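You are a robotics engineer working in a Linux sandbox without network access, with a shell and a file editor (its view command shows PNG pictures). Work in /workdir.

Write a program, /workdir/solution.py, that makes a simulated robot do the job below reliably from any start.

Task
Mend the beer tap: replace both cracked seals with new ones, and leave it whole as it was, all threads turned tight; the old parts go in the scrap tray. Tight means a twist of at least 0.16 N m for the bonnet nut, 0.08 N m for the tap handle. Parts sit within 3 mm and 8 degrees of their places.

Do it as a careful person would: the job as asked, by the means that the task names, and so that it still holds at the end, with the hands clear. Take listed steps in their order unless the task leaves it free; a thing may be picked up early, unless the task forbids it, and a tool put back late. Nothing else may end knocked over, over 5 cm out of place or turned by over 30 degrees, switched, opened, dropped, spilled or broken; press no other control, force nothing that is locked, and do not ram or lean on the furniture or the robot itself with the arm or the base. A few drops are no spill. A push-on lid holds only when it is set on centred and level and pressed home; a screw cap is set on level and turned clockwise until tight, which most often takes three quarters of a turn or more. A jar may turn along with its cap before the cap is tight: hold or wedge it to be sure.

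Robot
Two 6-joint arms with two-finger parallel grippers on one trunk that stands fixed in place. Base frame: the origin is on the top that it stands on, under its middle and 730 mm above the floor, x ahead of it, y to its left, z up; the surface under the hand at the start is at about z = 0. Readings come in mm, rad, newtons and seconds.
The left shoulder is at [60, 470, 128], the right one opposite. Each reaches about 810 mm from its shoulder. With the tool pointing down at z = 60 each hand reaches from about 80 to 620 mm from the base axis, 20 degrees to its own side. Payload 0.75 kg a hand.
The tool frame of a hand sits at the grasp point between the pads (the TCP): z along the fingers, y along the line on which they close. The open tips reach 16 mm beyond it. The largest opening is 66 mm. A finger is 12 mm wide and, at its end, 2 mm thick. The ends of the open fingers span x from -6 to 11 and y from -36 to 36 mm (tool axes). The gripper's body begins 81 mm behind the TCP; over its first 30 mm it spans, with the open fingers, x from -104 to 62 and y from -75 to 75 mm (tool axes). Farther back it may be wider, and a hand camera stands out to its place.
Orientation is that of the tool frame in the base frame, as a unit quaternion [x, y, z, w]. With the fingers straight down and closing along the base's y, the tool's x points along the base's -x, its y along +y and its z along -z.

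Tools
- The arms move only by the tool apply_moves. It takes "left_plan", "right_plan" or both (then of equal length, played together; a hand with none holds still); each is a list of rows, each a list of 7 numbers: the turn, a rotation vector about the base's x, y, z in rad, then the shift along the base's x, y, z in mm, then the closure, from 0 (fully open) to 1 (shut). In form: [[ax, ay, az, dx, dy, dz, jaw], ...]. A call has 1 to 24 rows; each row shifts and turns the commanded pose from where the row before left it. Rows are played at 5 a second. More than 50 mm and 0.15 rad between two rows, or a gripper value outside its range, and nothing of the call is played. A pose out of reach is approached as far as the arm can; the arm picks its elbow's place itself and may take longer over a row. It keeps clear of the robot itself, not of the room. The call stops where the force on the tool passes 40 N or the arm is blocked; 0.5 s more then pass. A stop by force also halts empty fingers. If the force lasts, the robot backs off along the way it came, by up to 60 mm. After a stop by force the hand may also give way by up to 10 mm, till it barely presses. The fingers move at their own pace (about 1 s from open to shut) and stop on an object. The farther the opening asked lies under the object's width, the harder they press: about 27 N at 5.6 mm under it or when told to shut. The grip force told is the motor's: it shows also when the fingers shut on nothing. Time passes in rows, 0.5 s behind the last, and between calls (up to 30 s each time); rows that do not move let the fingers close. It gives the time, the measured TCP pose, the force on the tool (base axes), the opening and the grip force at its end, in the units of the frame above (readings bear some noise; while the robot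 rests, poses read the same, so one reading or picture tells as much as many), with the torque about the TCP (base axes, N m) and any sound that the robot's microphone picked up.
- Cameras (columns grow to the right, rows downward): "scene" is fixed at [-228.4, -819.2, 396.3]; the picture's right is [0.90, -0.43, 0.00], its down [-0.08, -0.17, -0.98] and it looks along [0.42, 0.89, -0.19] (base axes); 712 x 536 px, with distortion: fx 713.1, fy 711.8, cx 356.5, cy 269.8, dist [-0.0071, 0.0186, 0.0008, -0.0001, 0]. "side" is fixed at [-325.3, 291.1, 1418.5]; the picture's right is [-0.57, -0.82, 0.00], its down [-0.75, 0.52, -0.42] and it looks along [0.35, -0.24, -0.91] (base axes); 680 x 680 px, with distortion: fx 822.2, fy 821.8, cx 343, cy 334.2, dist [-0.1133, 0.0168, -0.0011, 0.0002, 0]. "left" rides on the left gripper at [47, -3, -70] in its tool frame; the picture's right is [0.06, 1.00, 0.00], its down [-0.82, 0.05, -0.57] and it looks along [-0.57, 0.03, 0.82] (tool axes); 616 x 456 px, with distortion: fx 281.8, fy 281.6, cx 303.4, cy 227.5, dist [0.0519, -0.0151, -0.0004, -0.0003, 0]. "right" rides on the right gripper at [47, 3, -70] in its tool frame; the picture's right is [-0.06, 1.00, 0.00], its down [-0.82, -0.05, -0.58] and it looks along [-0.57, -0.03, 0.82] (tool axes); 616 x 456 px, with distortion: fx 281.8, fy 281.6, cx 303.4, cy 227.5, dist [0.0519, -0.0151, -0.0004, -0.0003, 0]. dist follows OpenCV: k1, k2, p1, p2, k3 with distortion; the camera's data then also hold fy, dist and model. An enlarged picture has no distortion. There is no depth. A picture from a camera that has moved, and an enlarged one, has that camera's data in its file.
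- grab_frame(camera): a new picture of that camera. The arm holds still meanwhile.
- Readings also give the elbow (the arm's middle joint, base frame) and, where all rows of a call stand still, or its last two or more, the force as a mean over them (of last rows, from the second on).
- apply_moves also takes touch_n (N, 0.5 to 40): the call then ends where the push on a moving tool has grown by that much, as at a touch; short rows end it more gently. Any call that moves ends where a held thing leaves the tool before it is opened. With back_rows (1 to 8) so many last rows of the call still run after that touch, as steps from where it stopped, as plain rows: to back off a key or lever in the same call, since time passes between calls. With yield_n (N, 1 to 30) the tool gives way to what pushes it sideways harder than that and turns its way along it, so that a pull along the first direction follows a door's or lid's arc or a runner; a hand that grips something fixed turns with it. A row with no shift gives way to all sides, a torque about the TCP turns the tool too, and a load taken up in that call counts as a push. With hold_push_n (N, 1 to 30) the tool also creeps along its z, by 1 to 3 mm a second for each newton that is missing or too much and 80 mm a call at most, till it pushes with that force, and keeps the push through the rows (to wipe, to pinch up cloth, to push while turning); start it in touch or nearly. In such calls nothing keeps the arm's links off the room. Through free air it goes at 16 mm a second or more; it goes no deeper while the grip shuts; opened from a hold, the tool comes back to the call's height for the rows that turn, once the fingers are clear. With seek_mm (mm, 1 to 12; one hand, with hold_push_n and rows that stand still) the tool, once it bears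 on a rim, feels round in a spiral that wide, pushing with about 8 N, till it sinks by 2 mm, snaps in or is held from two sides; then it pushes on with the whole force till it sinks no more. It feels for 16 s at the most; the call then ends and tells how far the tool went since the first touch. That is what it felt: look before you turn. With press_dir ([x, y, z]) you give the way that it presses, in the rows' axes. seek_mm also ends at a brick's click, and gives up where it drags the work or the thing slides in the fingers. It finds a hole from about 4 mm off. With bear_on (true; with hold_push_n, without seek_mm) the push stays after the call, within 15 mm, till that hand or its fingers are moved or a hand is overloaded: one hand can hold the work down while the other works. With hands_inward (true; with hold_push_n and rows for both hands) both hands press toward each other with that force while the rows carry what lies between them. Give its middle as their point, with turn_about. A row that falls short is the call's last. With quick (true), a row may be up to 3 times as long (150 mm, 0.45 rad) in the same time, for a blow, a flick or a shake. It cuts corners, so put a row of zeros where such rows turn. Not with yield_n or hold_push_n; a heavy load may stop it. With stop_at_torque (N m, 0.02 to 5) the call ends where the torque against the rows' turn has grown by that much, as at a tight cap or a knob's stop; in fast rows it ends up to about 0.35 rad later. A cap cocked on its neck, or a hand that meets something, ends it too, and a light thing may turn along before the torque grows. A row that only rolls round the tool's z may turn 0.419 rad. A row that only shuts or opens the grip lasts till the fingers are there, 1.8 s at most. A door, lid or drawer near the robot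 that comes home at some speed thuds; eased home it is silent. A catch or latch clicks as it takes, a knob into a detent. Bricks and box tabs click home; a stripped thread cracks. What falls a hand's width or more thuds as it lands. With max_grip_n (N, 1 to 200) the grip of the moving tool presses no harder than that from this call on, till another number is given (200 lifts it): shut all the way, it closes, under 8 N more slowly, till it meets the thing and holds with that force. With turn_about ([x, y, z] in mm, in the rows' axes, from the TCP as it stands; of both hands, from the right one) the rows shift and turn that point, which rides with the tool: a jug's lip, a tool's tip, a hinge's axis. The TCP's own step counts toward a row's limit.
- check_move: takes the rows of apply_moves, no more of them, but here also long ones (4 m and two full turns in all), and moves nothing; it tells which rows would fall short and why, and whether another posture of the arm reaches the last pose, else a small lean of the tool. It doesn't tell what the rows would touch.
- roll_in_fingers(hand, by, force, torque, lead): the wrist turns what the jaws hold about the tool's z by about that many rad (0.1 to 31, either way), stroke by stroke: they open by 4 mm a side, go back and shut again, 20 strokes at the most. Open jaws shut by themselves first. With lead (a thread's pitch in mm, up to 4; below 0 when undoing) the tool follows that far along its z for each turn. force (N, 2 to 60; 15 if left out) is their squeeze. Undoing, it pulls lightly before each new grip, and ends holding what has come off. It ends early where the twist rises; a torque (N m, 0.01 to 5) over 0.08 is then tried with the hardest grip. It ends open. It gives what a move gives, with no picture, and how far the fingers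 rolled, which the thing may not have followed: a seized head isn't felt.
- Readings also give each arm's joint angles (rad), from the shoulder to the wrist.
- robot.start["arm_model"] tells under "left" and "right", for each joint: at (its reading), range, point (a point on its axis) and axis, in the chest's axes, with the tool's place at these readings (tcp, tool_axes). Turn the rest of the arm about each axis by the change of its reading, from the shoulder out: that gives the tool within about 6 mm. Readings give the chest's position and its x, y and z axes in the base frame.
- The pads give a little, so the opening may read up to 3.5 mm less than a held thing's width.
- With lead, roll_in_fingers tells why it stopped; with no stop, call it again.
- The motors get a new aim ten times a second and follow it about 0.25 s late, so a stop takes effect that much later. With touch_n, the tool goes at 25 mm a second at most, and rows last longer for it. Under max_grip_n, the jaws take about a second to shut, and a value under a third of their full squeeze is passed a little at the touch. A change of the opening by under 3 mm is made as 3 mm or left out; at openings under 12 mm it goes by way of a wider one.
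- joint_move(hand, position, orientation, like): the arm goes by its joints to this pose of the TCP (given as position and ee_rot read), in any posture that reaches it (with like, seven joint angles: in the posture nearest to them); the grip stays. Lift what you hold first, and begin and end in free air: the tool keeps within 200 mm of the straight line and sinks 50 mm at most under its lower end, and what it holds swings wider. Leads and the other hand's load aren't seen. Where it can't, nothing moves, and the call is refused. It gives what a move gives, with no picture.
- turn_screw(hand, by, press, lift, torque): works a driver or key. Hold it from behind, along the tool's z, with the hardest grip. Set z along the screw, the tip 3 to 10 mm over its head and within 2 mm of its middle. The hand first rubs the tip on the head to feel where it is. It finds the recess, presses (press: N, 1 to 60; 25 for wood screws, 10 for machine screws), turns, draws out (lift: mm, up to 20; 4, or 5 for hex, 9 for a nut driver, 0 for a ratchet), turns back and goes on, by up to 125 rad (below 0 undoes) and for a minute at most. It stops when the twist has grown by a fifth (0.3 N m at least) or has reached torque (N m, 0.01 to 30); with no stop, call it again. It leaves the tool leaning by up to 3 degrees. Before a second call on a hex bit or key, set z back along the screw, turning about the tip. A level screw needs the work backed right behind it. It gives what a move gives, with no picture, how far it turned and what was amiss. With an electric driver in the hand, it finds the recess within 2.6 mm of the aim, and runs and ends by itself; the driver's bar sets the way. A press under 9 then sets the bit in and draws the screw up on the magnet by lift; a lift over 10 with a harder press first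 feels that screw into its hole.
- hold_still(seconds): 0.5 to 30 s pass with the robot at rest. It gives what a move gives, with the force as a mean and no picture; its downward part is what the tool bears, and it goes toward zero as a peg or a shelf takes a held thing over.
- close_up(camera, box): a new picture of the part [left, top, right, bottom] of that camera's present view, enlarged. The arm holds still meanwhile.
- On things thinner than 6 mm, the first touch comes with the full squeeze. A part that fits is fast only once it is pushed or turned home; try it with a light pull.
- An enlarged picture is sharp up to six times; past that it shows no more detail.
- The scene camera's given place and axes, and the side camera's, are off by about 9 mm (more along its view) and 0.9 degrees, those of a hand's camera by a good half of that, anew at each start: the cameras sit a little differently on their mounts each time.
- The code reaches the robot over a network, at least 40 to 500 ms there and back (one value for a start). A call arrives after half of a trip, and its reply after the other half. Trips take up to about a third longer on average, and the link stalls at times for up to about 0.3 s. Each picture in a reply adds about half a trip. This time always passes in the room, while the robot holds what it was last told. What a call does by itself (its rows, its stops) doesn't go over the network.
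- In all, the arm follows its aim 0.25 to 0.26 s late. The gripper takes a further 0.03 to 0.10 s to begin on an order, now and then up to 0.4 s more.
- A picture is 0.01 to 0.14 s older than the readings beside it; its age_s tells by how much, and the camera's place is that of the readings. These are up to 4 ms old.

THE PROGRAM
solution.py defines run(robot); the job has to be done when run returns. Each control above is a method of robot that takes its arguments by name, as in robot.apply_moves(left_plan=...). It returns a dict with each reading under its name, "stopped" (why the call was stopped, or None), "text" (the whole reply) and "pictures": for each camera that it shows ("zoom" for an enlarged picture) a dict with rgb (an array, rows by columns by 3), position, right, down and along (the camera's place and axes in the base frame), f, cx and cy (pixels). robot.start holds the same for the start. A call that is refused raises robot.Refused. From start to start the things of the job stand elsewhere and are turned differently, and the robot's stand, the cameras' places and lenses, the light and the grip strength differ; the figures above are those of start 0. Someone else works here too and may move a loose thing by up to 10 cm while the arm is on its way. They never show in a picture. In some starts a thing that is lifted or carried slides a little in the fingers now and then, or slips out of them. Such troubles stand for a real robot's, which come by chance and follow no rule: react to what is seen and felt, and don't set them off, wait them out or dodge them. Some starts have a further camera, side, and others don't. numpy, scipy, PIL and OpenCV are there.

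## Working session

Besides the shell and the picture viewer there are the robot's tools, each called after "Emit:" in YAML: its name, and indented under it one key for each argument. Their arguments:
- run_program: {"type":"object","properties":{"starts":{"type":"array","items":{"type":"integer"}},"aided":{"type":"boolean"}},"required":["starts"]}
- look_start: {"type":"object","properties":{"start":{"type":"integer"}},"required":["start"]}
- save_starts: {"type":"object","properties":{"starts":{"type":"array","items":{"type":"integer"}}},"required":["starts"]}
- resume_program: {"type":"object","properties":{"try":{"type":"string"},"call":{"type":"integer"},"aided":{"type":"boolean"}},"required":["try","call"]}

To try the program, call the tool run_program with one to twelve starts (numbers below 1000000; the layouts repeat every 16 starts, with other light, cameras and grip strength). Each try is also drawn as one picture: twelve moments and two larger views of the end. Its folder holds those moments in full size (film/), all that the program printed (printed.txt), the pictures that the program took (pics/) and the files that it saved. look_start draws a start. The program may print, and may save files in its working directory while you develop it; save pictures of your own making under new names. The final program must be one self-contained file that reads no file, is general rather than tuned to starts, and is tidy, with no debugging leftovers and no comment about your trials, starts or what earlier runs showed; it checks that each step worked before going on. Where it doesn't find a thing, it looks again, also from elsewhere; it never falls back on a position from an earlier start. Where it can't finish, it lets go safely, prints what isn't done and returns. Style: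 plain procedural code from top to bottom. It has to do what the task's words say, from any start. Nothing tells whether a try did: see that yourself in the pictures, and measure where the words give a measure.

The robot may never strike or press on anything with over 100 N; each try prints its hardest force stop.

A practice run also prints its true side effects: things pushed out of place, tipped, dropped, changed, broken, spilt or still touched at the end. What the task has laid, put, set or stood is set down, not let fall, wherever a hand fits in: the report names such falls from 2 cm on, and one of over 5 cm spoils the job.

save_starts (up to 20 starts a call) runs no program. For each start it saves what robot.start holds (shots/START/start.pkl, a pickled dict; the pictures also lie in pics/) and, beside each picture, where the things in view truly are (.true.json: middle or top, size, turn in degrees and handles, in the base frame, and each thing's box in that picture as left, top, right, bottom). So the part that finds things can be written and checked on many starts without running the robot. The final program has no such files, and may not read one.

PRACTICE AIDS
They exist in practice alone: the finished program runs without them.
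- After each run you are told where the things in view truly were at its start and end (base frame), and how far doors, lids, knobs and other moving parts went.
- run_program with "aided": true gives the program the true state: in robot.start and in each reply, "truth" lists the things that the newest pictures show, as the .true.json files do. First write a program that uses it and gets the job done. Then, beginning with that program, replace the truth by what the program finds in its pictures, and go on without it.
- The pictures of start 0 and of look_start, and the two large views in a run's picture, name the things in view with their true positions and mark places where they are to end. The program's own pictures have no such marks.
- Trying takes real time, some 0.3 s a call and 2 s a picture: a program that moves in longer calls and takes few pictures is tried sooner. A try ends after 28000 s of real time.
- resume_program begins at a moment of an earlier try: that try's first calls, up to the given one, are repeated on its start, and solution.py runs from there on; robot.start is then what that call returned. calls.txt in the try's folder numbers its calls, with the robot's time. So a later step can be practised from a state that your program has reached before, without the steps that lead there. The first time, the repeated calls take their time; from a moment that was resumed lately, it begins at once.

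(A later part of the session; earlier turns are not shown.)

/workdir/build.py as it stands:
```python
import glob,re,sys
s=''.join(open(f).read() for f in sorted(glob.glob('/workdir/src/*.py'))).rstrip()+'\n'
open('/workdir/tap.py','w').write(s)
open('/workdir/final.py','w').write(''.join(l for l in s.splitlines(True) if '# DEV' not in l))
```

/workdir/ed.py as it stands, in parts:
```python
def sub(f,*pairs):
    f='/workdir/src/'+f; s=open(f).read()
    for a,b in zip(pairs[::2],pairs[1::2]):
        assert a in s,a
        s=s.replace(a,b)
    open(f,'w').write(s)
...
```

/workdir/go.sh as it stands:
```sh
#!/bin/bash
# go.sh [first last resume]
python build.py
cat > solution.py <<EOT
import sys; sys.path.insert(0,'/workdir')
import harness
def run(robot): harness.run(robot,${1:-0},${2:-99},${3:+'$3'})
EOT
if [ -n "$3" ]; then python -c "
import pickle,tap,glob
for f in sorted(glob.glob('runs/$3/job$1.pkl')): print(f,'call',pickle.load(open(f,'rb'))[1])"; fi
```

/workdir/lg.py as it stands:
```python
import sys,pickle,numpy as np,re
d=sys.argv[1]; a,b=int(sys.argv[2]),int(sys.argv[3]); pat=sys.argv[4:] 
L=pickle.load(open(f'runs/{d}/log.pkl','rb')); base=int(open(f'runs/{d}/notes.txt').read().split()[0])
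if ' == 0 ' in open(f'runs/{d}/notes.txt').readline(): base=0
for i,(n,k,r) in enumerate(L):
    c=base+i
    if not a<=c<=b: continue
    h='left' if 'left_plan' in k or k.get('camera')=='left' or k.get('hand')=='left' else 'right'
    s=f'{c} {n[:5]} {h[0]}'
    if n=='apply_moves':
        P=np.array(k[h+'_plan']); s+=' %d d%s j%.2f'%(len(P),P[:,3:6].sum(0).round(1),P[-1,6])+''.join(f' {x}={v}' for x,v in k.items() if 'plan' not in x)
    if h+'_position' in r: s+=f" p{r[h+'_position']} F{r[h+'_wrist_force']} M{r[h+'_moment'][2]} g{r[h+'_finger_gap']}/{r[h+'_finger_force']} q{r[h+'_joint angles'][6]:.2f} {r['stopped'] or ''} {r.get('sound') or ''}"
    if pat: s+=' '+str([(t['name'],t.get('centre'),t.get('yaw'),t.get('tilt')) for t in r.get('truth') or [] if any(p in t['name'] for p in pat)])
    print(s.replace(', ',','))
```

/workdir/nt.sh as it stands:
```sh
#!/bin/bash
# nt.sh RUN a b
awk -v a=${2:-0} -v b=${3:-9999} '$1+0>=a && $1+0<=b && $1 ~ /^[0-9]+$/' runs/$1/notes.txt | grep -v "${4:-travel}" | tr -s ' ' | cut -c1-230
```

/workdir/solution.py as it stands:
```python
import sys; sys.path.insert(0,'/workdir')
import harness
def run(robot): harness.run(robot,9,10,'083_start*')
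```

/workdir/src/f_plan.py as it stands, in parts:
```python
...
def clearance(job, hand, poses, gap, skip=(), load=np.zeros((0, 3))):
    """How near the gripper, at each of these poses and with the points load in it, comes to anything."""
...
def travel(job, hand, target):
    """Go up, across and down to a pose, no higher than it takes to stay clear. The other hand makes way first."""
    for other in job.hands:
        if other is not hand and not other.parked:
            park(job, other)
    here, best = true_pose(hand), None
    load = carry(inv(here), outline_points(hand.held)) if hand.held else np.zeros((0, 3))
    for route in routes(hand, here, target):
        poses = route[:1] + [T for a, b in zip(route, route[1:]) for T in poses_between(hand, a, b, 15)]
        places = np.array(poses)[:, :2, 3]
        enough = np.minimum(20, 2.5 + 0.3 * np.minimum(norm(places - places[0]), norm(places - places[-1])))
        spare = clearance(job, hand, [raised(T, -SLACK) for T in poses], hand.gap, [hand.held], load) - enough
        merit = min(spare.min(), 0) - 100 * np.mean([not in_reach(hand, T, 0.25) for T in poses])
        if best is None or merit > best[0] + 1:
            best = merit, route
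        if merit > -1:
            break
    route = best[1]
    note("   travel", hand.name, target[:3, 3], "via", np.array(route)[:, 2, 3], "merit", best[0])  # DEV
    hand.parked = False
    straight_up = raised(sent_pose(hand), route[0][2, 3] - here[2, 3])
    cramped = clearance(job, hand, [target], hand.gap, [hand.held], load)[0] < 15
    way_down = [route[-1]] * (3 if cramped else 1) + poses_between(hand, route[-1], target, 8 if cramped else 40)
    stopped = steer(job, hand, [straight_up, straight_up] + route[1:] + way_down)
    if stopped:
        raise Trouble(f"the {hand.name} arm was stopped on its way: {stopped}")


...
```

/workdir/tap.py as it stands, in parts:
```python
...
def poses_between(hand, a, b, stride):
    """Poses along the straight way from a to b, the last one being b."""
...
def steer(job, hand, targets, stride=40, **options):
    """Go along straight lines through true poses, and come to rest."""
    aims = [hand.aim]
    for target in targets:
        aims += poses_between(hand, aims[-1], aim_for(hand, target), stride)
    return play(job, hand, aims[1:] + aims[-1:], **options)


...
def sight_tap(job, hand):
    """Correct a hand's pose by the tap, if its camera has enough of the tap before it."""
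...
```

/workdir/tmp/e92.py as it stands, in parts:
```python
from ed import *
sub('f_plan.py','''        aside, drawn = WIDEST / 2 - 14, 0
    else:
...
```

Emit:
resume_program:
  try: "runs/083_start115"
  call: 433
  aided: true

```text
start 115: the program ran to its end; ended at 1006 s after 80 calls; force stops 0; side effects: none; picture: runs/085_start115/film.png
truly, at the start (base frame, mm): new seal middle [317.0, 185.0, 5.0], turned 43.0 degrees; tap lever middle [175.0, 0.0, 109.0], turned -90.0 degrees; new seal middle [81.0, 6.0, 5.0], turned -64.0 degrees; bonnet nut middle [175.0, 0.0, 103.0], turned -90.0 degrees; tap handle middle [175.0, 0.0, 175.0], turned -90.0 degrees; tap scrap top [175.0, -274.0, 4.0], turned -107.0 degrees; leaflet middle [469.0, 99.0, 133.0], turned -90.0 degrees; spares block middle [215.0, 199.0, 8.0], turned -106.0 degrees; scrap tray middle [175.0, -274.0, 13.0], turned -107.0 degrees
truly, at the end (base frame, mm): new seal middle [175.0, -1.0, 93.0], turned 126.0 degrees; tap lever middle [175.0, 0.0, 109.0], turned -84.0 degrees; new seal middle [176.0, 0.0, 113.0], turned -56.0 degrees; bonnet nut middle [265.0, -120.0, 20.0], turned -141.0 degrees; tap handle middle [177.0, -120.0, 35.0], turned -176.0 degrees; cracked seal middle [172.0, -297.0, 9.0], turned -14.0 degrees; cracked seal middle [182.0, -261.0, 9.0], turned -106.0 degrees; tap scrap top [175.0, -274.0, 4.0], turned -107.0 degrees; scrap tray middle [175.0, -274.0, 13.0], turned -107.0 degrees; spares block middle [215.0, 199.0, 8.0], turned -106.0 degrees; leaflet middle [469.0, 99.0, 133.0], turned -90.0 degrees
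resumed 083_start115 9 0.4
done 513
```

Emit:
resume_program:
  try: "runs/083_start113"
  call: 420
  aided: true

```text
start 113: the program ran to its end; ended at 798 s after 72 calls; force stops 1, the hardest at 46 N; side effects: none; picture: runs/086_start113/film.png
truly, at the start (base frame, mm): new seal middle [215.0, 105.0, 5.0], turned 67.0 degrees; tap lever middle [125.0, 0.0, 109.0], turned -90.0 degrees; new seal middle [203.0, -21.0, 13.0], turned -179.0 degrees; bonnet nut middle [125.0, 0.0, 103.0], turned -90.0 degrees; tap handle middle [125.0, 0.0, 175.0], turned -90.0 degrees; tap scrap top [190.0, -241.0, 4.0], turned -59.0 degrees; leaflet middle [411.0, 43.0, 133.0], turned -89.0 degrees; scrap tray middle [190.0, -241.0, 13.0], turned -59.0 degrees; spares block middle [201.0, 243.0, 8.0], turned -68.0 degrees
truly, at the end (base frame, mm): new seal middle [124.0, 0.0, 93.0], turned 157.0 degrees; tap lever middle [125.0, -1.0, 110.0], turned -94.0 degrees; new seal middle [125.0, -1.0, 113.0], turned -160.0 degrees; bonnet nut middle [248.0, -164.0, 20.0], turned -134.0 degrees; tap handle middle [110.0, -135.0, 35.0], turned -172.0 degrees; cracked seal middle [207.0, -252.0, 9.0], turned -88.0 degrees; cracked seal middle [178.0, -226.0, 9.0], turned -86.0 degrees; tap scrap top [190.0, -241.0, 4.0], turned -59.0 degrees; spares block middle [201.0, 243.0, 8.0], turned -68.0 degrees; leaflet middle [411.0, 43.0, 133.0], turned -89.0 degrees; scrap tray middle [190.0, -241.0, 13.0], turned -59.0 degrees
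resumed 083_start113 9 0.5
done 492
423  right arm was stopped on its way: stopped in row 21 (right hand): the force on the tool passed its limit at 46 N (the readings are from after the stop); the commanded pose is now the measured one
```

```bash
cd /workdir && for r in 084_start99 085_start115 086_start113; do echo $r; ./nt.sh $r 0 900 'down\|settled' | cut -c1-150 | head -24; done
```

```text
084_start99
443 == 9 fit the upper new seal
443 ready? left inf
443 HOOK left False
444 grip 6.91 [0.0 -8.0 0.0 0.0]
444 travel left [86.5 53.6 58.5] via [193.5 193.5] merit 0.00
448 tap left 0.88 178 [-1.5 3.4 1.1] [-0.6 1.6 -0.3]
450 loose upper new seal 0.85 [83.8 20.3 1.2] 3 8
456 part upper new seal 0.62 [0.9 -0.2 0.1] [-0.0 0.2 0.0]
470 tap left 0.89 164 [-0.2 0.0 1.7] [-0.1 -0.1 -0.2]
472 loose upper new seal 0.87 [83.5 44.9 1.6] 3 8
472 ready? left 14.11
472 TAKE left upper new seal
473 grip 13.81 [-15.5 4.1 0.0 75.0]
473 travel left [85.3 51.5 52.5] via [142.5 142.5 142.5] merit 0.00
477 loose upper new seal 0.74 [82.2 43.7 -2.4] 1 77343654556555000000000000
482 part upper new seal 0.63 [-0.2 -0.0 -0.5] [-0.4 0.1 -0.0]
489 pinch 21.40 21.60 2.00 -1.43
489 gap 21.60
492 in hand 0.94 5 [2.3 0.1 18.4] [0.2 -14.0 0.0]
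492 travel left [179.0 18.0 181.6] via [194.2 194.2] merit 0.00
494 ERR upper new seal [-1.9 3.3 -1.5] tool [-3.5 2.0 0.7]
496 in hand 0.73 35 [2.2 0.1 18.6] [0.2 -13.8 0.0]
498 tap left 0.85 287 [1.9 -3.2 1.3] [0.8 -0.7 0.7]
502 ERR upper new seal [-0.5 0.2 -0.1] tool [-0.2 0.5 0.0]
085_start115
433 == 9 fit the upper new seal
433 ready? left inf
433 HOOK left False
434 grip 7.89 [0.0 0.0 -0.0 -180.0]
434 travel left [81.4 53.7 58.2] via [189.4 176.3 163.2] merit -0.89
439 loose upper new seal 0.88 [84.2 17.7 -0.1] 3 8
445 part upper new seal 0.68 [-0.4 -0.6 0.6] [-0.2 -0.2 -0.0]
458 loose upper new seal 0.83 [84.2 42.6 -0.5] 2 8
458 ready? left 16.44
458 TAKE left upper new seal
459 grip 16.14 [-23.2 6.2 0.0 75.0]
459 travel left [86.5 51.0 51.4] via [66.4 66.4 66.4] merit 0.00
463 loose upper new seal 0.78 [83.2 41.0 -2.9] 3 77555555555556000000000000
468 part upper new seal 0.70 [-1.4 0.0 -0.2] [-0.0 -0.0 -0.0]
474 pinch 21.40 20.50 3.43 -0.68
474 gap 20.50
477 in hand 0.91 5 [1.6 0.0 19.6] [0.3 -23.4 0.0]
477 travel left [177.6 21.3 181.8] via [195.0 195.0] merit 0.00
479 ERR upper new seal [-1.1 -0.9 -1.5] tool [0.2 1.1 1.7]
481 in hand 0.84 5 [1.6 0.0 19.6] [0.5 -23.7 0.0]
483 tap left 0.60 171 [0.2 -0.5 1.4] [0.7 0.8 0.1]
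483 tap left 0.78 189 [0.8 1.5 1.3] [0.1 1.1 0.1]
490 ERR upper new seal [0.2 0.5 -0.9] tool [-0.8 -0.2 0.6]
511 tap left 0.90 238 [-0.2 -0.3 1.0] [0.2 -0.2 0.1]
086_start113
420 == 9 fit the upper new seal
420 ready? right 17.74
420 TAKE right upper new seal
421 grip 18.04 [0.0 24.0 -0.0 -0.0]
421 travel left [230.0 360.0 200.0] via [189.0 200.0] merit 0.00
422 travel right [207.8 -15.0 59.4] via [195.0 104.4] merit -0.87
423 STOP right stopped in row 21 (right hand): the force on the tool passed its limit at 46 N (the readings are from after the stop); the commanded po
423 TROUBLE the right arm was stopped on its way: stopped in row 21 (right hand): the force on the tool passed its limit at 46 N (the readings are fro
425 FIND upper new seal
426 travel right [244.1 -15.0 72.5] via [140.7 72.5] merit 0.00
429 loose upper new seal 0.74 [205.6 -16.3 7.8] 1 77665544453325000000000000
429 ready? right 14.63
429 TAKE right upper new seal
430 grip 14.93 [4.1 15.5 -0.0 -15.0]
430 travel right [212.3 -18.1 60.5] via [71.4 60.5] merit 0.00
433 tap right 0.94 137 [-4.5 -2.7 0.3] [-0.2 -0.4 0.5]
435 loose upper new seal 0.91 [202.7 -20.1 7.5] 0 9
441 part upper new seal 0.69 [-0.4 0.3 0.1] [0.2 0.3 -0.0]
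450 pinch 21.40 22.00 2.97 -1.58
450 gap 22.00
451 STOP right stopped in row 4 (right hand): the held thing left the tool; the commanded pose is now the measured one
454 in hand 0.87 5 [2.2 0.1 17.0] [0.1 -17.3 0.0]
454 travel right [131.8 3.4 180.7] via [185.0 185.0] merit -0.20
457 ERR upper new seal [-2.6 -2.1 1.6] tool [2.9 -2.2 -0.7]
```

```bash
cd /workdir && cat > tmp/e93.py <<'E'
from ed import *
sub('f_plan.py','''    cramped = clearance(job, hand, [target], hand.gap, [hand.held], load)[0] < 15
    way_down = [route[-1]] * (3 if cramped else 1) + poses_between(hand, route[-1], target, 8 if cramped else 40)
    stopped = steer(job, hand, [straight_up, straight_up] + route[1:] + way_down)
''','''    if route[-1][2, 3] > target[2, 3] + 10 and clearance(job, hand, [target], hand.gap, [hand.held], load)[0] < 12:
        stopped = steer(job, hand, [straight_up, straight_up] + route[1:])
        sight_tap(job, hand)
        stopped = stopped or steer(job, hand, [route[-1], route[-1], target], 8)
    else:
        stopped = steer(job, hand, [straight_up, straight_up] + route[1:] + [route[-1], target])
''','''    """Go up, across and down to a pose, no higher than it takes to stay clear. The other hand makes way first."""''',
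'''    """Go up, across and down to a pose, no higher than it takes to stay clear. The other hand makes way first.

    Into a narrow place the hand goes down slowly, after a look at the tap.
    """''')
E
./py tmp/e93.py && ./go.sh; ./nt.sh 083_start117 625 704 'down\|settled' | cut -c1-170; ./nt.sh 083_start121 480 530 'down\|settled' | cut -c1-170;  python lg.py 083_start121 490 499 nut | cut -c1-250
```

```text
625 regrip -2.88 -6.18 [0.1 2.5]
628 STOP left stopped in row 3 (left hand): the torque grew by the amount asked; the commanded pose is now the measured one
634 twists [1.0 7.0 13.0 35.0 48.0 34.0]
635 ease 0.19 0.02 0.18
636 ease 0.19 0.06 0.10
637 ease 0.19 0.08 0.03
638 ease 0.19 0.12 -0.03
639 ease 0.19 0.16 -0.04
640 ease 0.19 0.20 -0.04
644 tap left 0.74 364 [0.0 -0.0 0.1] [0.3 0.2 0.1]
646 askew tap handle [52.6 31.5 29.7 20.3 30.8 43.4 0.0 24.2 19.3] [-0.8 0.3 0.1] 0.18
646 TROUBLE the tap handle isn't on the tap
648 FIND tap handle
649 travel left [220.8 24.5 254.1] via [315.1 284.6 254.1] merit -5.00
652 tap left 0.86 446 [0.5 0.5 2.1] [0.1 -0.1 0.1]
654 askew tap handle [70.8 43.9 42.4 33.1 44.4 47.9 27.8 45.3 54.8] [-0.5 0.4 -0.1] 0.43
654 TAKE right tap handle
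655 grip 5.11 [0.3 0.3 -0.0 -0.0]
655 travel left [230.0 360.0 200.0] via [270.8 200.0] merit 0.00
656 travel right [227.6 5.2 240.1] via [260.2 260.2] merit 0.00
659 tap right 0.82 366 [0.5 0.3 0.3] [0.0 -0.1 0.7]
661 askew tap handle [76.9 40.0 35.3 36.4 44.8 38.4 42.1 27.2 45.7] [-0.7 0.4 0.8] 0.03
666 tap right 0.84 383 [-0.3 -0.2 -0.2] [0.0 -0.0 -0.2]
668 part tap handle 0.82 [-0.1 -0.0 0.3] [-0.0 -0.2 -0.0]
675 gap 25.90
677 regrip -0.27 -0.27 [-2.2 -3.0]
680 STOP right stopped in row 3 (right hand): the torque grew by the amount asked; the commanded pose is now the measured one
686 twists [4.0 9.0 31.0 41.0 40.0 47.0]
687 ease 0.24 0.01 0.25
688 ease 0.24 0.04 0.12
689 ease 0.24 0.07 0.09
690 ease 0.24 0.11 0.01
691 ease 0.24 0.14 -0.02
692 ease 0.24 0.19 -0.03
693 ease 0.24 0.22 -0.03
694 ease 0.24 0.26 -0.04
698 tap right 0.81 332 [-0.1 0.7 0.3] [-0.5 -0.1 0.5]
700 askew tap handle [56.2 30.9 0.0 38.1 28.4 32.2 37.4 41.5 40.8] [0.8 -0.1 0.0] 0.40
700 TRUTH [(w seal,226,0,93,-75,0),( lever,226,0,109,-91,0),(w seal,225,0,113,149,0),(et nut,225,0,103,98,0),(handle,226,0,175,-58,0)]
700 == 12 stand the tap handle upright
700 lean [0.8 -0.4 0.0]
700 TRUTH [(w seal,226,0,93,-75,0),( lever,226,0,109,-91,0),(w seal,225,0,113,149,0),(et nut,225,0,103,98,0),(handle,226,0,175,-58,0)]
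700 travel right [230.0 -360.0 200.0] via [266.3 200.0] merit 0.00
702 travel left [230.0 360.0 200.0] via [212.5 200.0] merit 0.00
703 travel right [230.0 -360.0 200.0] via [213.3 200.0] merit 0.00
481 part upper new seal 0.54 [0.7 0.2 -0.2] [0.4 -0.3 0.0]
481 TRUTH [(w seal,176,-50,113,22,0),( lever,175,-50,109,-96,0),(w seal,176,-50,93,170,0),(et nut,110,-235,20,-130,0),(handle,111,-153,35,-162,0)]
481 == 10 screw the bonnet nut tight
481 ready? right 3.80
481 TAKE right bonnet nut
482 grip 4.10 [0.0 0.0 -0.0 -0.0]
482 travel left [230.0 360.0 200.0] via [189.9 200.0] merit 0.00
483 travel right [110.5 -229.3 69.4] via [195.9 69.4] merit 0.00
486 loose bonnet nut 0.86 [110.5 -229.0 3.6] 1 8
491 part bonnet nut 0.86 [0.1 -0.3 0.0] [0.6 0.9 0.0]
495 gap 36.70
496 STOP right stopped in row 7 (right hand): the held thing left the tool; the commanded pose is now the measured one
496 TROUBLE the bonnet nut has slipped out of the fingers
498 FIND bonnet nut
499 travel right [110.1 -234.6 87.0] via [123.5 87.0] merit 0.00
502 loose bonnet nut 0.91 [108.0 -235.0 0.2] 1 9
502 ready? right 3.88
502 TAKE right bonnet nut
503 grip 4.18 [0.0 0.0 -0.0 15.0]
503 travel right [108.0 -235.0 69.4] via [89.9 69.4] merit 0.00
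506 loose bonnet nut 0.89 [108.0 -235.2 0.1] 1 8
512 part bonnet nut 0.85 [-0.2 -1.1 -0.2] [0.5 1.0 0.0]
516 gap 37.10
519 in hand 0.96 1 [-0.4 0.0 26.4] [-0.0 0.0 0.0]
519 travel right [174.1 -43.7 191.9] via [211.3 211.3] merit 0.00
522 ERR bonnet nut [-0.9 1.6 -2.9] tool [0.9 -1.6 2.9]
524 in hand 0.82 1 [-0.5 0.0 26.8] [-0.1 0.3 0.0]
526 tap right 0.81 225 [0.6 -1.0 3.8] [-0.0 -0.1 0.6]
528 ERR bonnet nut [0.3 -0.7 0.8] tool [-0.5 0.7 -0.8]
490 hold_ r p[110.4,-228.4,34.1] F[1.1,1.8,5.0] M-0.08 g53.8/0.1 q1.46   [('bonnet nut',[110.0,-235.0,20.0],-130.0,0)]
491 close r [('bonnet nut',[110.0,-235.0,20.0],-130.0,0)]
492 apply r 8 d[ 0.2 -0.9 -9.6] j0.18 p[110.5,-228.5,24.5] F[1.1,1.9,5.2] M-0.07 g53.8/0.1 q1.42   [('bonnet nut',[110.0,-235.0,20.0],-130.0,0)]
493 apply r 9 d[-0.1 -0.5  0.3] j0.18 p[110.3,-229.4,25.3] F[0.4,1.8,5.8] M-0.11 g53.8/0.1 q1.43   [('bonnet nut',[110.0,-235.0,20.0],-130.0,0)]
494 apply r 2 d[0. 0. 0.] j1.00 max_grip_n=30 p[110.5,-229.3,24.8] F[0.8,4.5,5.6] M-0.15 g36.7/33.2 q1.44   [('bonnet nut',[110.0,-234.0,20.0],-130.0,0)]
495 apply r 2 d[0. 0. 0.] j1.00 max_grip_n=30 p[110.5,-229.4,24.8] F[1.6,4.6,6.2] M-0.15 g36.7/32.7 q1.44   [('bonnet nut',[110.0,-234.0,20.0],-130.0,0)]
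496 apply r 7 d[ 0.2  0.  56.6] j1.00 p[109.7,-234.4,73.9] F[-1.0,2.6,-0.2] M0.05 g0.0/25.7 q1.41 stopped in row 7 (right hand): the held thing left the tool; the commanded pose is now the measured one  [('bonnet nut',[107.0,-241.0,20.0],-134.0,0)]
497 apply r 2 d[0. 0. 0.] j0.82 max_grip_n=200 p[109.6,-234.5,73.9] F[-0.3,2.1,0.0] M0.02 g12.1/0.1 q1.41   [('bonnet nut',[107.0,-241.0,20.0],-134.0,0)]
498 apply r 5 d[ 1.5  3.7 51.6] j0.82 p[111.0,-232.5,119.9] F[0.3,1.4,-7.4] M0.03 g12.1/0.1 q1.40   [('bonnet nut',[107.0,-241.0,20.0],-134.0,0)]
499 apply r 2 d[0. 0. 0.] j0.00 max_grip_n=200 p[111.1,-232.1,121.6] F[0.1,-0.2,-4.3] M0.01 g65.9/0.1 q1.40   [('bonnet nut',[107.0,-241.0,20.0],-134.0,0)]
```

```bash
cd /workdir && cat go.sh && wc -l src/*.py final.py && grep -n "least_share" src/*.py
```

```text
#!/bin/bash
# go.sh [first last resume]
python build.py
cat > solution.py <<EOT
import sys; sys.path.insert(0,'/workdir')
import harness
def run(robot): harness.run(robot,${1:-0},${2:-99},${3:+'$3'})
EOT
if [ -n "$3" ]; then python -c "
import pickle,tap,glob
for f in sorted(glob.glob('runs/$3/job$1.pkl')): print(f,'call',pickle.load(open(f,'rb'))[1])"; fi
    86 src/a_geom.py
   183 src/b_things.py
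   111 src/c_edges.py
   189 src/d_arm.py
   404 src/e_see.py
   196 src/f_plan.py
   690 src/g_job.py
  1812 final.py
  3671 total
src/b_things.py:93:def make_part(name, profile, askew=None, least_share=0.55, **facts):
src/b_things.py:97:    Loose, it may lie at any of its tilts; on the tap it may stand askew. It counts as seen where least_share of its edges are found.
src/b_things.py:99:    return make(name, NOWHERE, [(profile, frame())], soft=facts["looks"] == RED, askew=askew, least_share=least_share, **facts)
src/b_things.py:126:                     askew=perched_on_spigot, least_share=0.35)
src/e_see.py:152:    if share < part.least_share:
src/e_see.py:168:    return share > part.least_share
```

```bash
cd /workdir && cat src/a_geom.py src/b_things.py src/c_edges.py
```

```text
"""Mend the beer tap: strip it, scrap both cracked seals, fit the new ones and screw it together again.

Everything is located with the hand cameras by fitting edge models to their pictures. The tap is fixed,
so each sight of it also tells how far a hand truly is from where its motors read it.
Lengths are in mm, angles in rad; poses are 4 x 4 matrices.
"""
import re
from itertools import islice, product
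from types import SimpleNamespace

import cv2
import numpy as np
from scipy.spatial.transform import Rotation
from devlog import note, keep, audit  # DEV


class Trouble(Exception):
    """A step could not be done."""


# ---------------------------------------------------------------- geometry
X, Y, Z = np.eye(3)


def rot(v):
    return Rotation.from_rotvec(v).as_matrix()


def rotvec(R):
    return Rotation.from_matrix(R).as_rotvec()


def frame(p=(0, 0, 0), R=np.eye(3)):
    T = np.eye(4)
    T[:3, :3], T[:3, 3] = R, p
    return T


def inv(T):
    return frame(-T[:3, :3].T @ T[:3, 3], T[:3, :3].T)


def carry(T, points):
    return np.asarray(points, float) @ T[:3, :3].T + T[:3, 3]


def norm(v):
    return np.linalg.norm(v, axis=-1)


def unit(v):
    v = np.asarray(v, float)
    return v / (norm(v)[..., None] + 1e-12)


def wrap(angle):
    return (angle + np.pi) % (2 * np.pi) - np.pi


def turn_between(a, b):
    """Rotation vector of the shortest turn that takes direction a to direction b."""
    axis = np.cross(a, b)
    return unit(axis) * np.arctan2(norm(axis), np.dot(a, b))


def on_table(x, y, yaw=0.0, z=0.0):
    return frame([x, y, z], rot(yaw * Z))


def raised(T, height):
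    return frame(height * Z) @ T


def tilt_of(T):
    return norm(turn_between(Z, T[:3, 2]))


def heading(T):
    return np.arctan2(T[1, 0], T[0, 0])


def tool_pose(point, yaw, lean=(0, 0, 0)):
    """The tool pointing down, turned by yaw about the vertical and then leant by a rotation vector."""
    return frame(point, rot(lean) @ rot(yaw * Z) @ np.diag([-1.0, 1, -1]))


# ---------------------------------------------------------------- the things and their edges
ANY, GREY, SHINY, DARK, RED = range(5)
NO = None
NECK_TOP = 88.5
NOWHERE = frame(-2000 * Z)


def line(a, b, out, kind, n):
    """Edge samples as rows: point, tangent, direction away from the thing, kind."""
    a, b = np.array(a, float), np.array(b, float)
    t = (np.arange(n)[:, None] + 0.5) / n
    return np.hstack([a + t * (b - a), np.tile([*unit(b - a), *out, kind], (n, 1))])


def circle(centre, radius, kind, n, sign=1):
    a = (np.arange(n) + 0.5) * 2 * np.pi / n
    radial = np.column_stack([np.cos(a), np.sin(a), 0 * a])
    return np.column_stack([centre + radius * radial, np.cross(Z, radial), sign * radial, np.full(n, kind)])


def rectangle(x0, x1, y, z, kind, step):
    nx, ny = int((x1 - x0) / step) + 2, int(2 * y / step) + 2
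    return np.vstack([line((x0, -y, z), (x1, -y, z), -Y, kind, nx), line((x0, y, z), (x1, y, z), Y, kind, nx),
                      line((x0, -y, z), (x0, y, z), -X, kind, ny), line((x1, -y, z), (x1, y, z), X, kind, ny)])


def carry_edges(T, edges):
    return np.hstack([carry(T, edges[:, :3]), edges[:, 3:6] @ T[:3, :3].T, edges[:, 6:9] @ T[:3, :3].T, edges[:, 9:]])


def lathe_edges(profile, eye):
    """Rims and outlines of a turned shape. Profile rows, outside up and inside down: radius, height, kind of rim, kind of outline."""
    rows = [np.zeros((0, 10))]
    top = max(range(len(profile)), key=lambda i: profile[i][1])
    for i, (r, z, rim, outline) in enumerate(profile):
        if rim is not None:
            rows.append(circle(z * Z, r, rim, int(16 + 2.5 * r), 1 if i <= top else -1))
        if outline is not None:
            r2, z2 = profile[i + 1][:2]
            spread = np.arccos(np.clip((r + (r2 - r) / (z2 - z) * (eye[2] - z)) / norm(eye[:2]), -1, 1))
            for a in np.arctan2(eye[1], eye[0]) + np.array([-spread, spread]) if spread else ():
                radial = np.array([np.cos(a), np.sin(a), 0])
                rows.append(line(r * radial + z * Z, r2 * radial + z2 * Z, radial, outline, int(1 + abs(z2 - z) / 2)))
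    return np.vstack(rows)


def in_lathe(profile, points):
    r, z = norm(points[..., :2]), points[..., 2]
    inside = np.zeros(r.shape, bool)
    for a, b in zip(profile, profile[1:] + profile[:1]):
        if a[1] != b[1]:
            inside ^= ((a[1] > z) != (b[1] > z)) & (r < a[0] + (z - a[1]) * (b[0] - a[0]) / (b[1] - a[1]))
    return inside


def box_distance(box, points):
    beyond = np.maximum(box[0] - points, points - box[1])
    return norm(np.maximum(beyond, 0)) + np.minimum(beyond.max(-1), 0)


def corners(box):
    return np.array([[x, y, z] for x in box[:, 0] for y in box[:, 1] for z in box[:, 2]])


class Thing(SimpleNamespace):
    """A record that equals only itself."""
    __eq__, __ne__ = object.__eq__, object.__ne__


def make(name, pose, lathes=(), blocks=(), lines=np.zeros((0, 10)), **facts):
    """A thing of turned shapes (profile, pose), blocks (lowest and highest corner) and further edges."""
    blocks = [np.array(block, float) for block in blocks]
    bounds = list(blocks)
    for profile, T in lathes:
        r, z = np.array([row[:2] for row in profile]).T
        ends = carry(T, corners(np.array([[-r.max(), -r.max(), z.min()], [r.max(), r.max(), z.max()]])))
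        bounds.append(np.array([ends.min(0), ends.max(0)]))
    return Thing(name=name, pose=pose, lathes=lathes, blocks=blocks, lines=lines, bounds=bounds, **facts)


def make_tap(pose):
    """Plate, bracket and body. Its frame: on the table under the neck, x toward the bracket."""
    body = [(0, -55, NO, NO), (19.75, -55, NO, NO), (19.75, -53, NO, ANY), (19.75, -37, NO, NO), (12.4, -37, NO, ANY), (12.4, -20, NO, NO),
            (14.9, -14, NO, ANY), (14.9, 25.8, NO, ANY), (8.9, 34, NO, NO), (0, 34, NO, NO)]
    neck = [(0, 55, NO, NO), (13.5, 55, NO, NO), (13.5, 70, NO, ANY), (13.5, NECK_TOP, ANY, NO), (7.2, NECK_TOP, NO, NO), (7.2, 92.5, NO, NO),
            (6.2, 92.5, ANY, NO), (6.2, 70, NO, NO), (0, 70, NO, NO)]
    screws = [circle(np.array([x, y, 7.7]), 3.8, ANY, 12) for x in (-22, 71.8) for y in (-46.9, 46.9)]
    return make("tap", pose, [(body, frame(54 * Z, rot(-np.pi / 2 * Y))), (neck, frame())],
                [[(-35, -59, 0), (85, 59, 5.5)], [(56.4, -28.6, 0), (62.6, 28.6, 82.8)], [(-66, -9, 15), (-38, 9, 64)]],
                np.vstack([rectangle(-35.5, 85.2, 59.8, 6.2, GREY, 4), rectangle(55.9, 63.1, 29.1, 83.3, ANY, 2.5), *screws]))


def make_part(name, profile, askew=None, least_share=0.55, **facts):
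    """A turned part, its frame at the middle of the face it rests on. On the tap that face is seat mm above the table.

    It is gripped hold mm above that face, where it is width wide, by the point pad of the tool.
    Loose, it may lie at any of its tilts; on the tap it may stand askew. It counts as seen where least_share of its edges are found.
    """
    return make(name, NOWHERE, [(profile, frame())], soft=facts["looks"] == RED, askew=askew, least_share=least_share, **facts)


def make_handle():
    dome = [(7.7 + 6.7 * np.cos(a), 62.6 + 6.7 * np.sin(a), NO, DARK) for a in np.radians([-5, 2, 8, 14, *range(18, 56, 2), 64, 74])]
    profile = [(0, 0, NO, NO), (10.45, 0, ANY, ANY), (10.45, 11.4, ANY, NO), (9.83, 11.41, NO, DARK), *dome, (7.6, 69.3, NO, NO), (0, 69.3, NO, NO)]
    return make_part("tap handle", profile, looks=DARK, tilts=(0, 1.5), seat=140.7, hold=57, pad=(0, 0, 0), width=27.5,
                     thread=5.5, tight=0.08, askew=frame(1.5 * X, rot(0.04 * Y)))


def make_nut():
    profile = [(18.88, 0, ANY, ANY), (18.88, 34.4, ANY, NO), (13.84, 39.4, ANY, NO), (5.62, 39.4, ANY, NO), (5.62, 0, NO, NO)]
    return make_part("bonnet nut", profile, looks=SHINY, tilts=(0, np.pi / 2, np.pi), seat=84.1, hold=27, pad=(0, 0, 0), width=37.8,
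                     thread=4.6, tight=0.16)


def make_lever():
    profile = [(0, -27, NO, NO), (2.4, -27, NO, NO), (2.4, 0, NO, NO), (9.9, 0, SHINY, NO), (11.5, 2.7, SHINY, SHINY), (11.5, 7.3, SHINY, NO),
               (9.9, 10, ANY, NO), (7, 10, NO, NO), (7, 14, NO, NO), (4, 18.3, NO, ANY), (4, 48.8, NO, NO), (2.9, 50, ANY, NO), (0, 50, NO, NO)]
    return make_part("lever", profile, looks=SHINY, tilts=(1.35, 1.75), seat=NECK_TOP + 10, hold=40, pad=(1.5, 0, 0), width=8)


def make_seal(name, kind, seat):
    bore = RED if kind == RED else NO
    profile = [(12.4, 0.6, kind, kind), (12.4, 9.4, kind, NO), (11.8, 10, NO, NO), (8.8, 10, NO, NO), (8.0, 9.4, bore, NO), (8.0, 0.6, bore, NO)]
    perched_on_spigot = frame([1.5, 0, 2.6], rot(0.23 * Y)) if seat == NECK_TOP else None
    return make_part(name, profile, looks=kind, tilts=(0, 0.55, np.pi / 2), seat=seat, hold=4.5, pad=(2.9, 0, 15), width=25,
                     askew=perched_on_spigot, least_share=0.35)


def make_tray():
    walls = [[(-65, -50, 0), (-62, 50, 25)], [(62, -50, 0), (65, 50, 25)], [(-65, -50, 0), (65, -47, 25)], [(-65, 47, 0), (65, 50, 25)]]
    return make("scrap tray", NOWHERE, blocks=[[(-65, -50, 0), (65, 50, 0.5)]] + walls)


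def make_block():
    return make("spares block", NOWHERE, blocks=[[(-60, -33, 0), (60, 33, 15)], [(-38, -8, 0), (38, 8, 28)]])


def make_leaflet():
    """Its frame: at the middle of its lower edge, x into its face, z up along the face."""
    return make("leaflet", NOWHERE, blocks=[[(0, -212, 0), (120, 212, 330)]])


def make_robot():
    """The camera mast and the feet of the arms."""
    mast = [[(-45, -45, 0), (45, 45, 50)], [(-36, -36, 0), (36, 36, 110)], [(-150, -25, 0), (15, 25, 500)]]
    foot = np.array([[(-45, -104, 0), (165, 104, 14)], [(0, -70, 0), (120, 70, 160)], [(-150, -55, 0), (0, 55, 85)]])
    return make("robot", frame(), blocks=[*mast, *(foot + 470 * Y), *(foot - 470 * Y)])


def make_gripper(pose):
    return make("gripper", pose, blocks=[[(-31, -56, -80), (31, 56, 16)], [(-112, -78, -260), (72, 78, -70)]])


def finger_edges(gap):
    """The edges of both fingers that a hand's own camera sees, in the tool frame."""
    edges = []
    for side in (-1, 1):
        near, far, outer, heel, far_heel = (np.array([[7.4, -0.07, 16.05], [-1.96, -0.04, 15.8], [7.86, 1.66, 16], [13.8, 14.9, -14],
                                                      [-12.82, 2.96, -14]]) + Y * gap / 2) * [1, side, 1]
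        edges += [line(near + 0.1 * (far - near), far + 0.1 * (near - far), Z, DARK, 16), line(outer + 0.04 * (heel - outer), heel, X, DARK, 30),
                  line(far + 0.04 * (far_heel - far), far_heel, -side * Y, DARK, 30)]
    return np.vstack(edges)


def finger_points(gap, side):
    """Points on one finger's surface, from its tip to near its root, in the tool frame."""
    sections = np.array([[16, -2, 8, 0, 2], [-14, -13.5, 14, 0, 15], [-45, -31, 29, 0, 23], [-62, -28, 26, 0, 23]])
    points = []
    for z in (16, 10, 3, -5, -14, -24, -34, -45, -62):
        x0, x1, y0, y1 = (np.interp(-z, -sections[:, 0], column) for column in sections.T[1:])
        points += [(x, side * (gap / 2 + y), z) for x in (x0, (x0 + x1) / 2, x1) for y in (y0, y1)]
    return np.array(points)


def gripper_points(gap):
    """Points on the fingers, the rail, both cameras and the wrist, in the tool frame."""
    def lattice(xs, ys, zs):
        return np.array([(x, y, z) for x in xs for y in ys for z in zs], float)
    return np.vstack([finger_points(gap, 1), finger_points(gap, -1),
                      lattice((-33, 0, 33), (-78, -52, -26, 26, 52, 78), (-80, -112)), lattice((45, 72), (-12, 12), (-70, -96)),
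                      lattice((-55, -82, -108), (-22, 0, 22), (-92, -150)), lattice((-40, 40), (-40, 40), (-150, -200))])


# ---------------------------------------------------------------- fitting edges to a picture
def pixels(view, points):
    cam = carry(inv(view.pose), points)
    return view.f * cam[..., :2] / np.maximum(cam[..., 2:], 1.0) + view.centre


def in_view(view, uv, margin=4):
    h, w = view.hidden.shape
    u, v = uv[..., 0], uv[..., 1]
    return (u > margin) & (u < w - margin) & (v > margin) & (v < h - margin) & (
        view.hidden[np.clip(v, 0, h - 1).astype(int), np.clip(u, 0, w - 1).astype(int)] == 0)


def sample(image, uv):
    return cv2.remap(image, uv.astype(np.float32), None, cv2.INTER_LINEAR, borderMode=cv2.BORDER_REPLICATE)


def response(change, kind):
    """How much a change of the channels, going outward, looks like an edge of each kind."""
    return np.choose(kind.astype(int), [norm(change), change[..., 1], norm(change), change[..., 0], -change[..., 2]])


def place_edges(view, edges):
    """Pixels and outward normals of edge samples."""
    uv = pixels(view, edges[:, :3])
    normal = unit(pixels(view, edges[:, :3] + 0.2 * edges[:, 3:6]) - uv)[:, ::-1] * [1, -1]
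    outward = pixels(view, edges[:, :3] + 0.2 * edges[:, 6:9]) - uv
    return uv, normal * np.where(np.sum(normal * outward, 1) < 0, -1, 1)[:, None]


def is_inside(thing, points):
    points = carry(inv(thing.pose), points)
    return np.any([in_lathe(profile, carry(inv(T), points)) for profile, T in thing.lathes]
                  + [np.all((points > block[0]) & (points < block[1]), -1) for block in thing.blocks], 0)


def seen_edges(view, thing, others=()):
    """The edge samples of a thing, in its frame, that neither it nor one of the others hides. Shiny, dark and red edges count only as outlines."""
    eye = view.pose[:3, 3]
    edges = np.vstack([thing.lines] + [carry_edges(T, lathe_edges(profile, carry(inv(thing.pose @ T), eye))) for profile, T in thing.lathes])
    points = carry(thing.pose, edges[:, :3] + 0.3 * edges[:, 6:9])[:, None]
    steps = np.r_[1:20, 20:220:3][:, None] * unit(eye - points)
    faint = (edges[:, 9] >= SHINY) & is_inside(thing, points - steps[:, :30]).any(1)
    return edges[~faint & ~np.any([is_inside(solid, points + steps) for solid in [thing, *others]], (0, 2))]


def search_edges(view, uv, normal, kind, reach):
    """Offset along its normal to the likeliest edge near each sample, and that edge's strength."""
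    s = np.arange(-np.ceil(2 * reach) - 2, np.ceil(2 * reach) + 3)
    profile = np.mean([sample(view.channels, (uv + side * normal[:, ::-1] * [1, -1])[:, None] + s[:, None] * normal[:, None])
                       for side in (-1.5, 0, 1.5)], 0)
    e = response(profile[:, 2:] - profile[:, :-2], kind[:, None])
    left, mid, right, s = e[:, :-2], e[:, 1:-1], e[:, 2:], s[2:-2]
    merit = np.where((mid > left) & (mid >= right), np.sqrt(np.clip(mid, 0, 0.5)), 0) * np.exp(-0.5 * (s / reach) ** 2)
    rows, best = np.arange(len(uv)), merit.argmax(1)
    left, mid, right = left[rows, best], mid[rows, best], right[rows, best]
    offset = s[best] + np.clip(0.5 * (left - right) / np.minimum(left - 2 * mid + right, -1e-6), -0.5, 0.5)
    return offset, np.where(merit.max(1) > 0, mid, 0)


def edge_scores(view, uv, normal, kind, width):
    """How well each set of edge samples (first axis) lies on edges of the picture, from 0 to 1."""
    soft = cv2.GaussianBlur(view.channels, (0, 0), 0.6 * width)
    change = sample(soft, uv + width * normal) - sample(soft, uv - width * normal)
    return np.mean(np.clip(response(change, kind) / 0.25, -0.3, 1) * in_view(view, uv, 0), -1)


def slide_edges(view, T, edges, reach):
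    """The pose T shifted across the view, by up to reach mm, to the three places where its edges match best."""
    edges = carry_edges(T, edges)
    scales = view.f / carry(inv(view.pose), edges[:, :3])[:, 2:]
    uv, normal = place_edges(view, edges)
    step = max(1.5 / np.median(scales), reach / 20)
    steps = np.arange(-(reach // step), reach // step + 1) * step
    grid = np.stack(np.meshgrid(steps, steps), -1).reshape(-1, 2)
    scores = edge_scores(view, uv + grid[:, None] * scales, normal, edges[:, 9], step * np.median(scales)) * (1 - 0.1 * (norm(grid) / reach) ** 2)
    peaks = np.flatnonzero(scores == cv2.dilate(scores.reshape(len(steps), -1), np.ones((5, 5))).ravel())
    return [frame(view.pose[:3, :2] @ grid[i]) @ T for i in peaks[np.argsort(-scores[peaks])[:3]]]


def fit_edges(view, T, edges, prior, spread, pivot, reaches=(12, 8, 5, 3, 2, 1.5)):
    """Refine the pose T till the edges lie on the picture's. Returns it, the share of the edges that were found, and their number.

    spread is how far the pose may lie from prior: turns about pivot (rad), then shifts (mm), in the thing's axes.
    """
    pivot, weight = np.asarray(pivot, float), 1 / np.asarray(spread, float) ** 2
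    for reach in reaches:
        uv, normal = place_edges(view, carry_edges(T, edges))
        seen = in_view(view, uv)
        if seen.sum() < 15:
            return prior, 0.0, 0
        points, normal = edges[seen, :3], normal[seen]
        offset, strength = search_edges(view, uv[seen], normal, edges[seen, 9], reach)
        target = uv[seen] + offset[:, None] * normal
        trust = np.clip((strength - 0.03) / 0.12, 0, 1)
        for _ in range(4):
            C = inv(view.pose) @ T
            cam = carry(C, points)
            error = np.sum((target - pixels(view, carry(T, points))) * normal, 1)
            pull = view.f / cam[:, 2:] * np.column_stack([normal, -np.sum(normal * cam[:, :2], 1) / cam[:, 2]]) @ C[:3, :3]
            J = np.hstack([np.cross(points - pivot, pull), pull])
            w = trust / (1 + (error / (0.4 * reach + 0.2)) ** 2) ** 2 / (0.5 * reach + 1.5) ** 2
            D = inv(prior) @ T
            off = np.r_[rotvec(D[:3, :3]), carry(D, pivot) - pivot]
            step = np.linalg.solve(J.T @ (w[:, None] * J) + np.diag(weight), J.T @ (w * error) - weight * off)
            T = T @ frame(pivot + step[3:] - rot(step[:3]) @ pivot, rot(step[:3]))
    found = (np.abs(error) < 1.5) & (strength > 0.06)
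    view.debug = getattr(view, "debug", []) + [(pixels(view, carry(T, points)), found)]  # DEV
    return T, found.mean(), int(found.sum())
```

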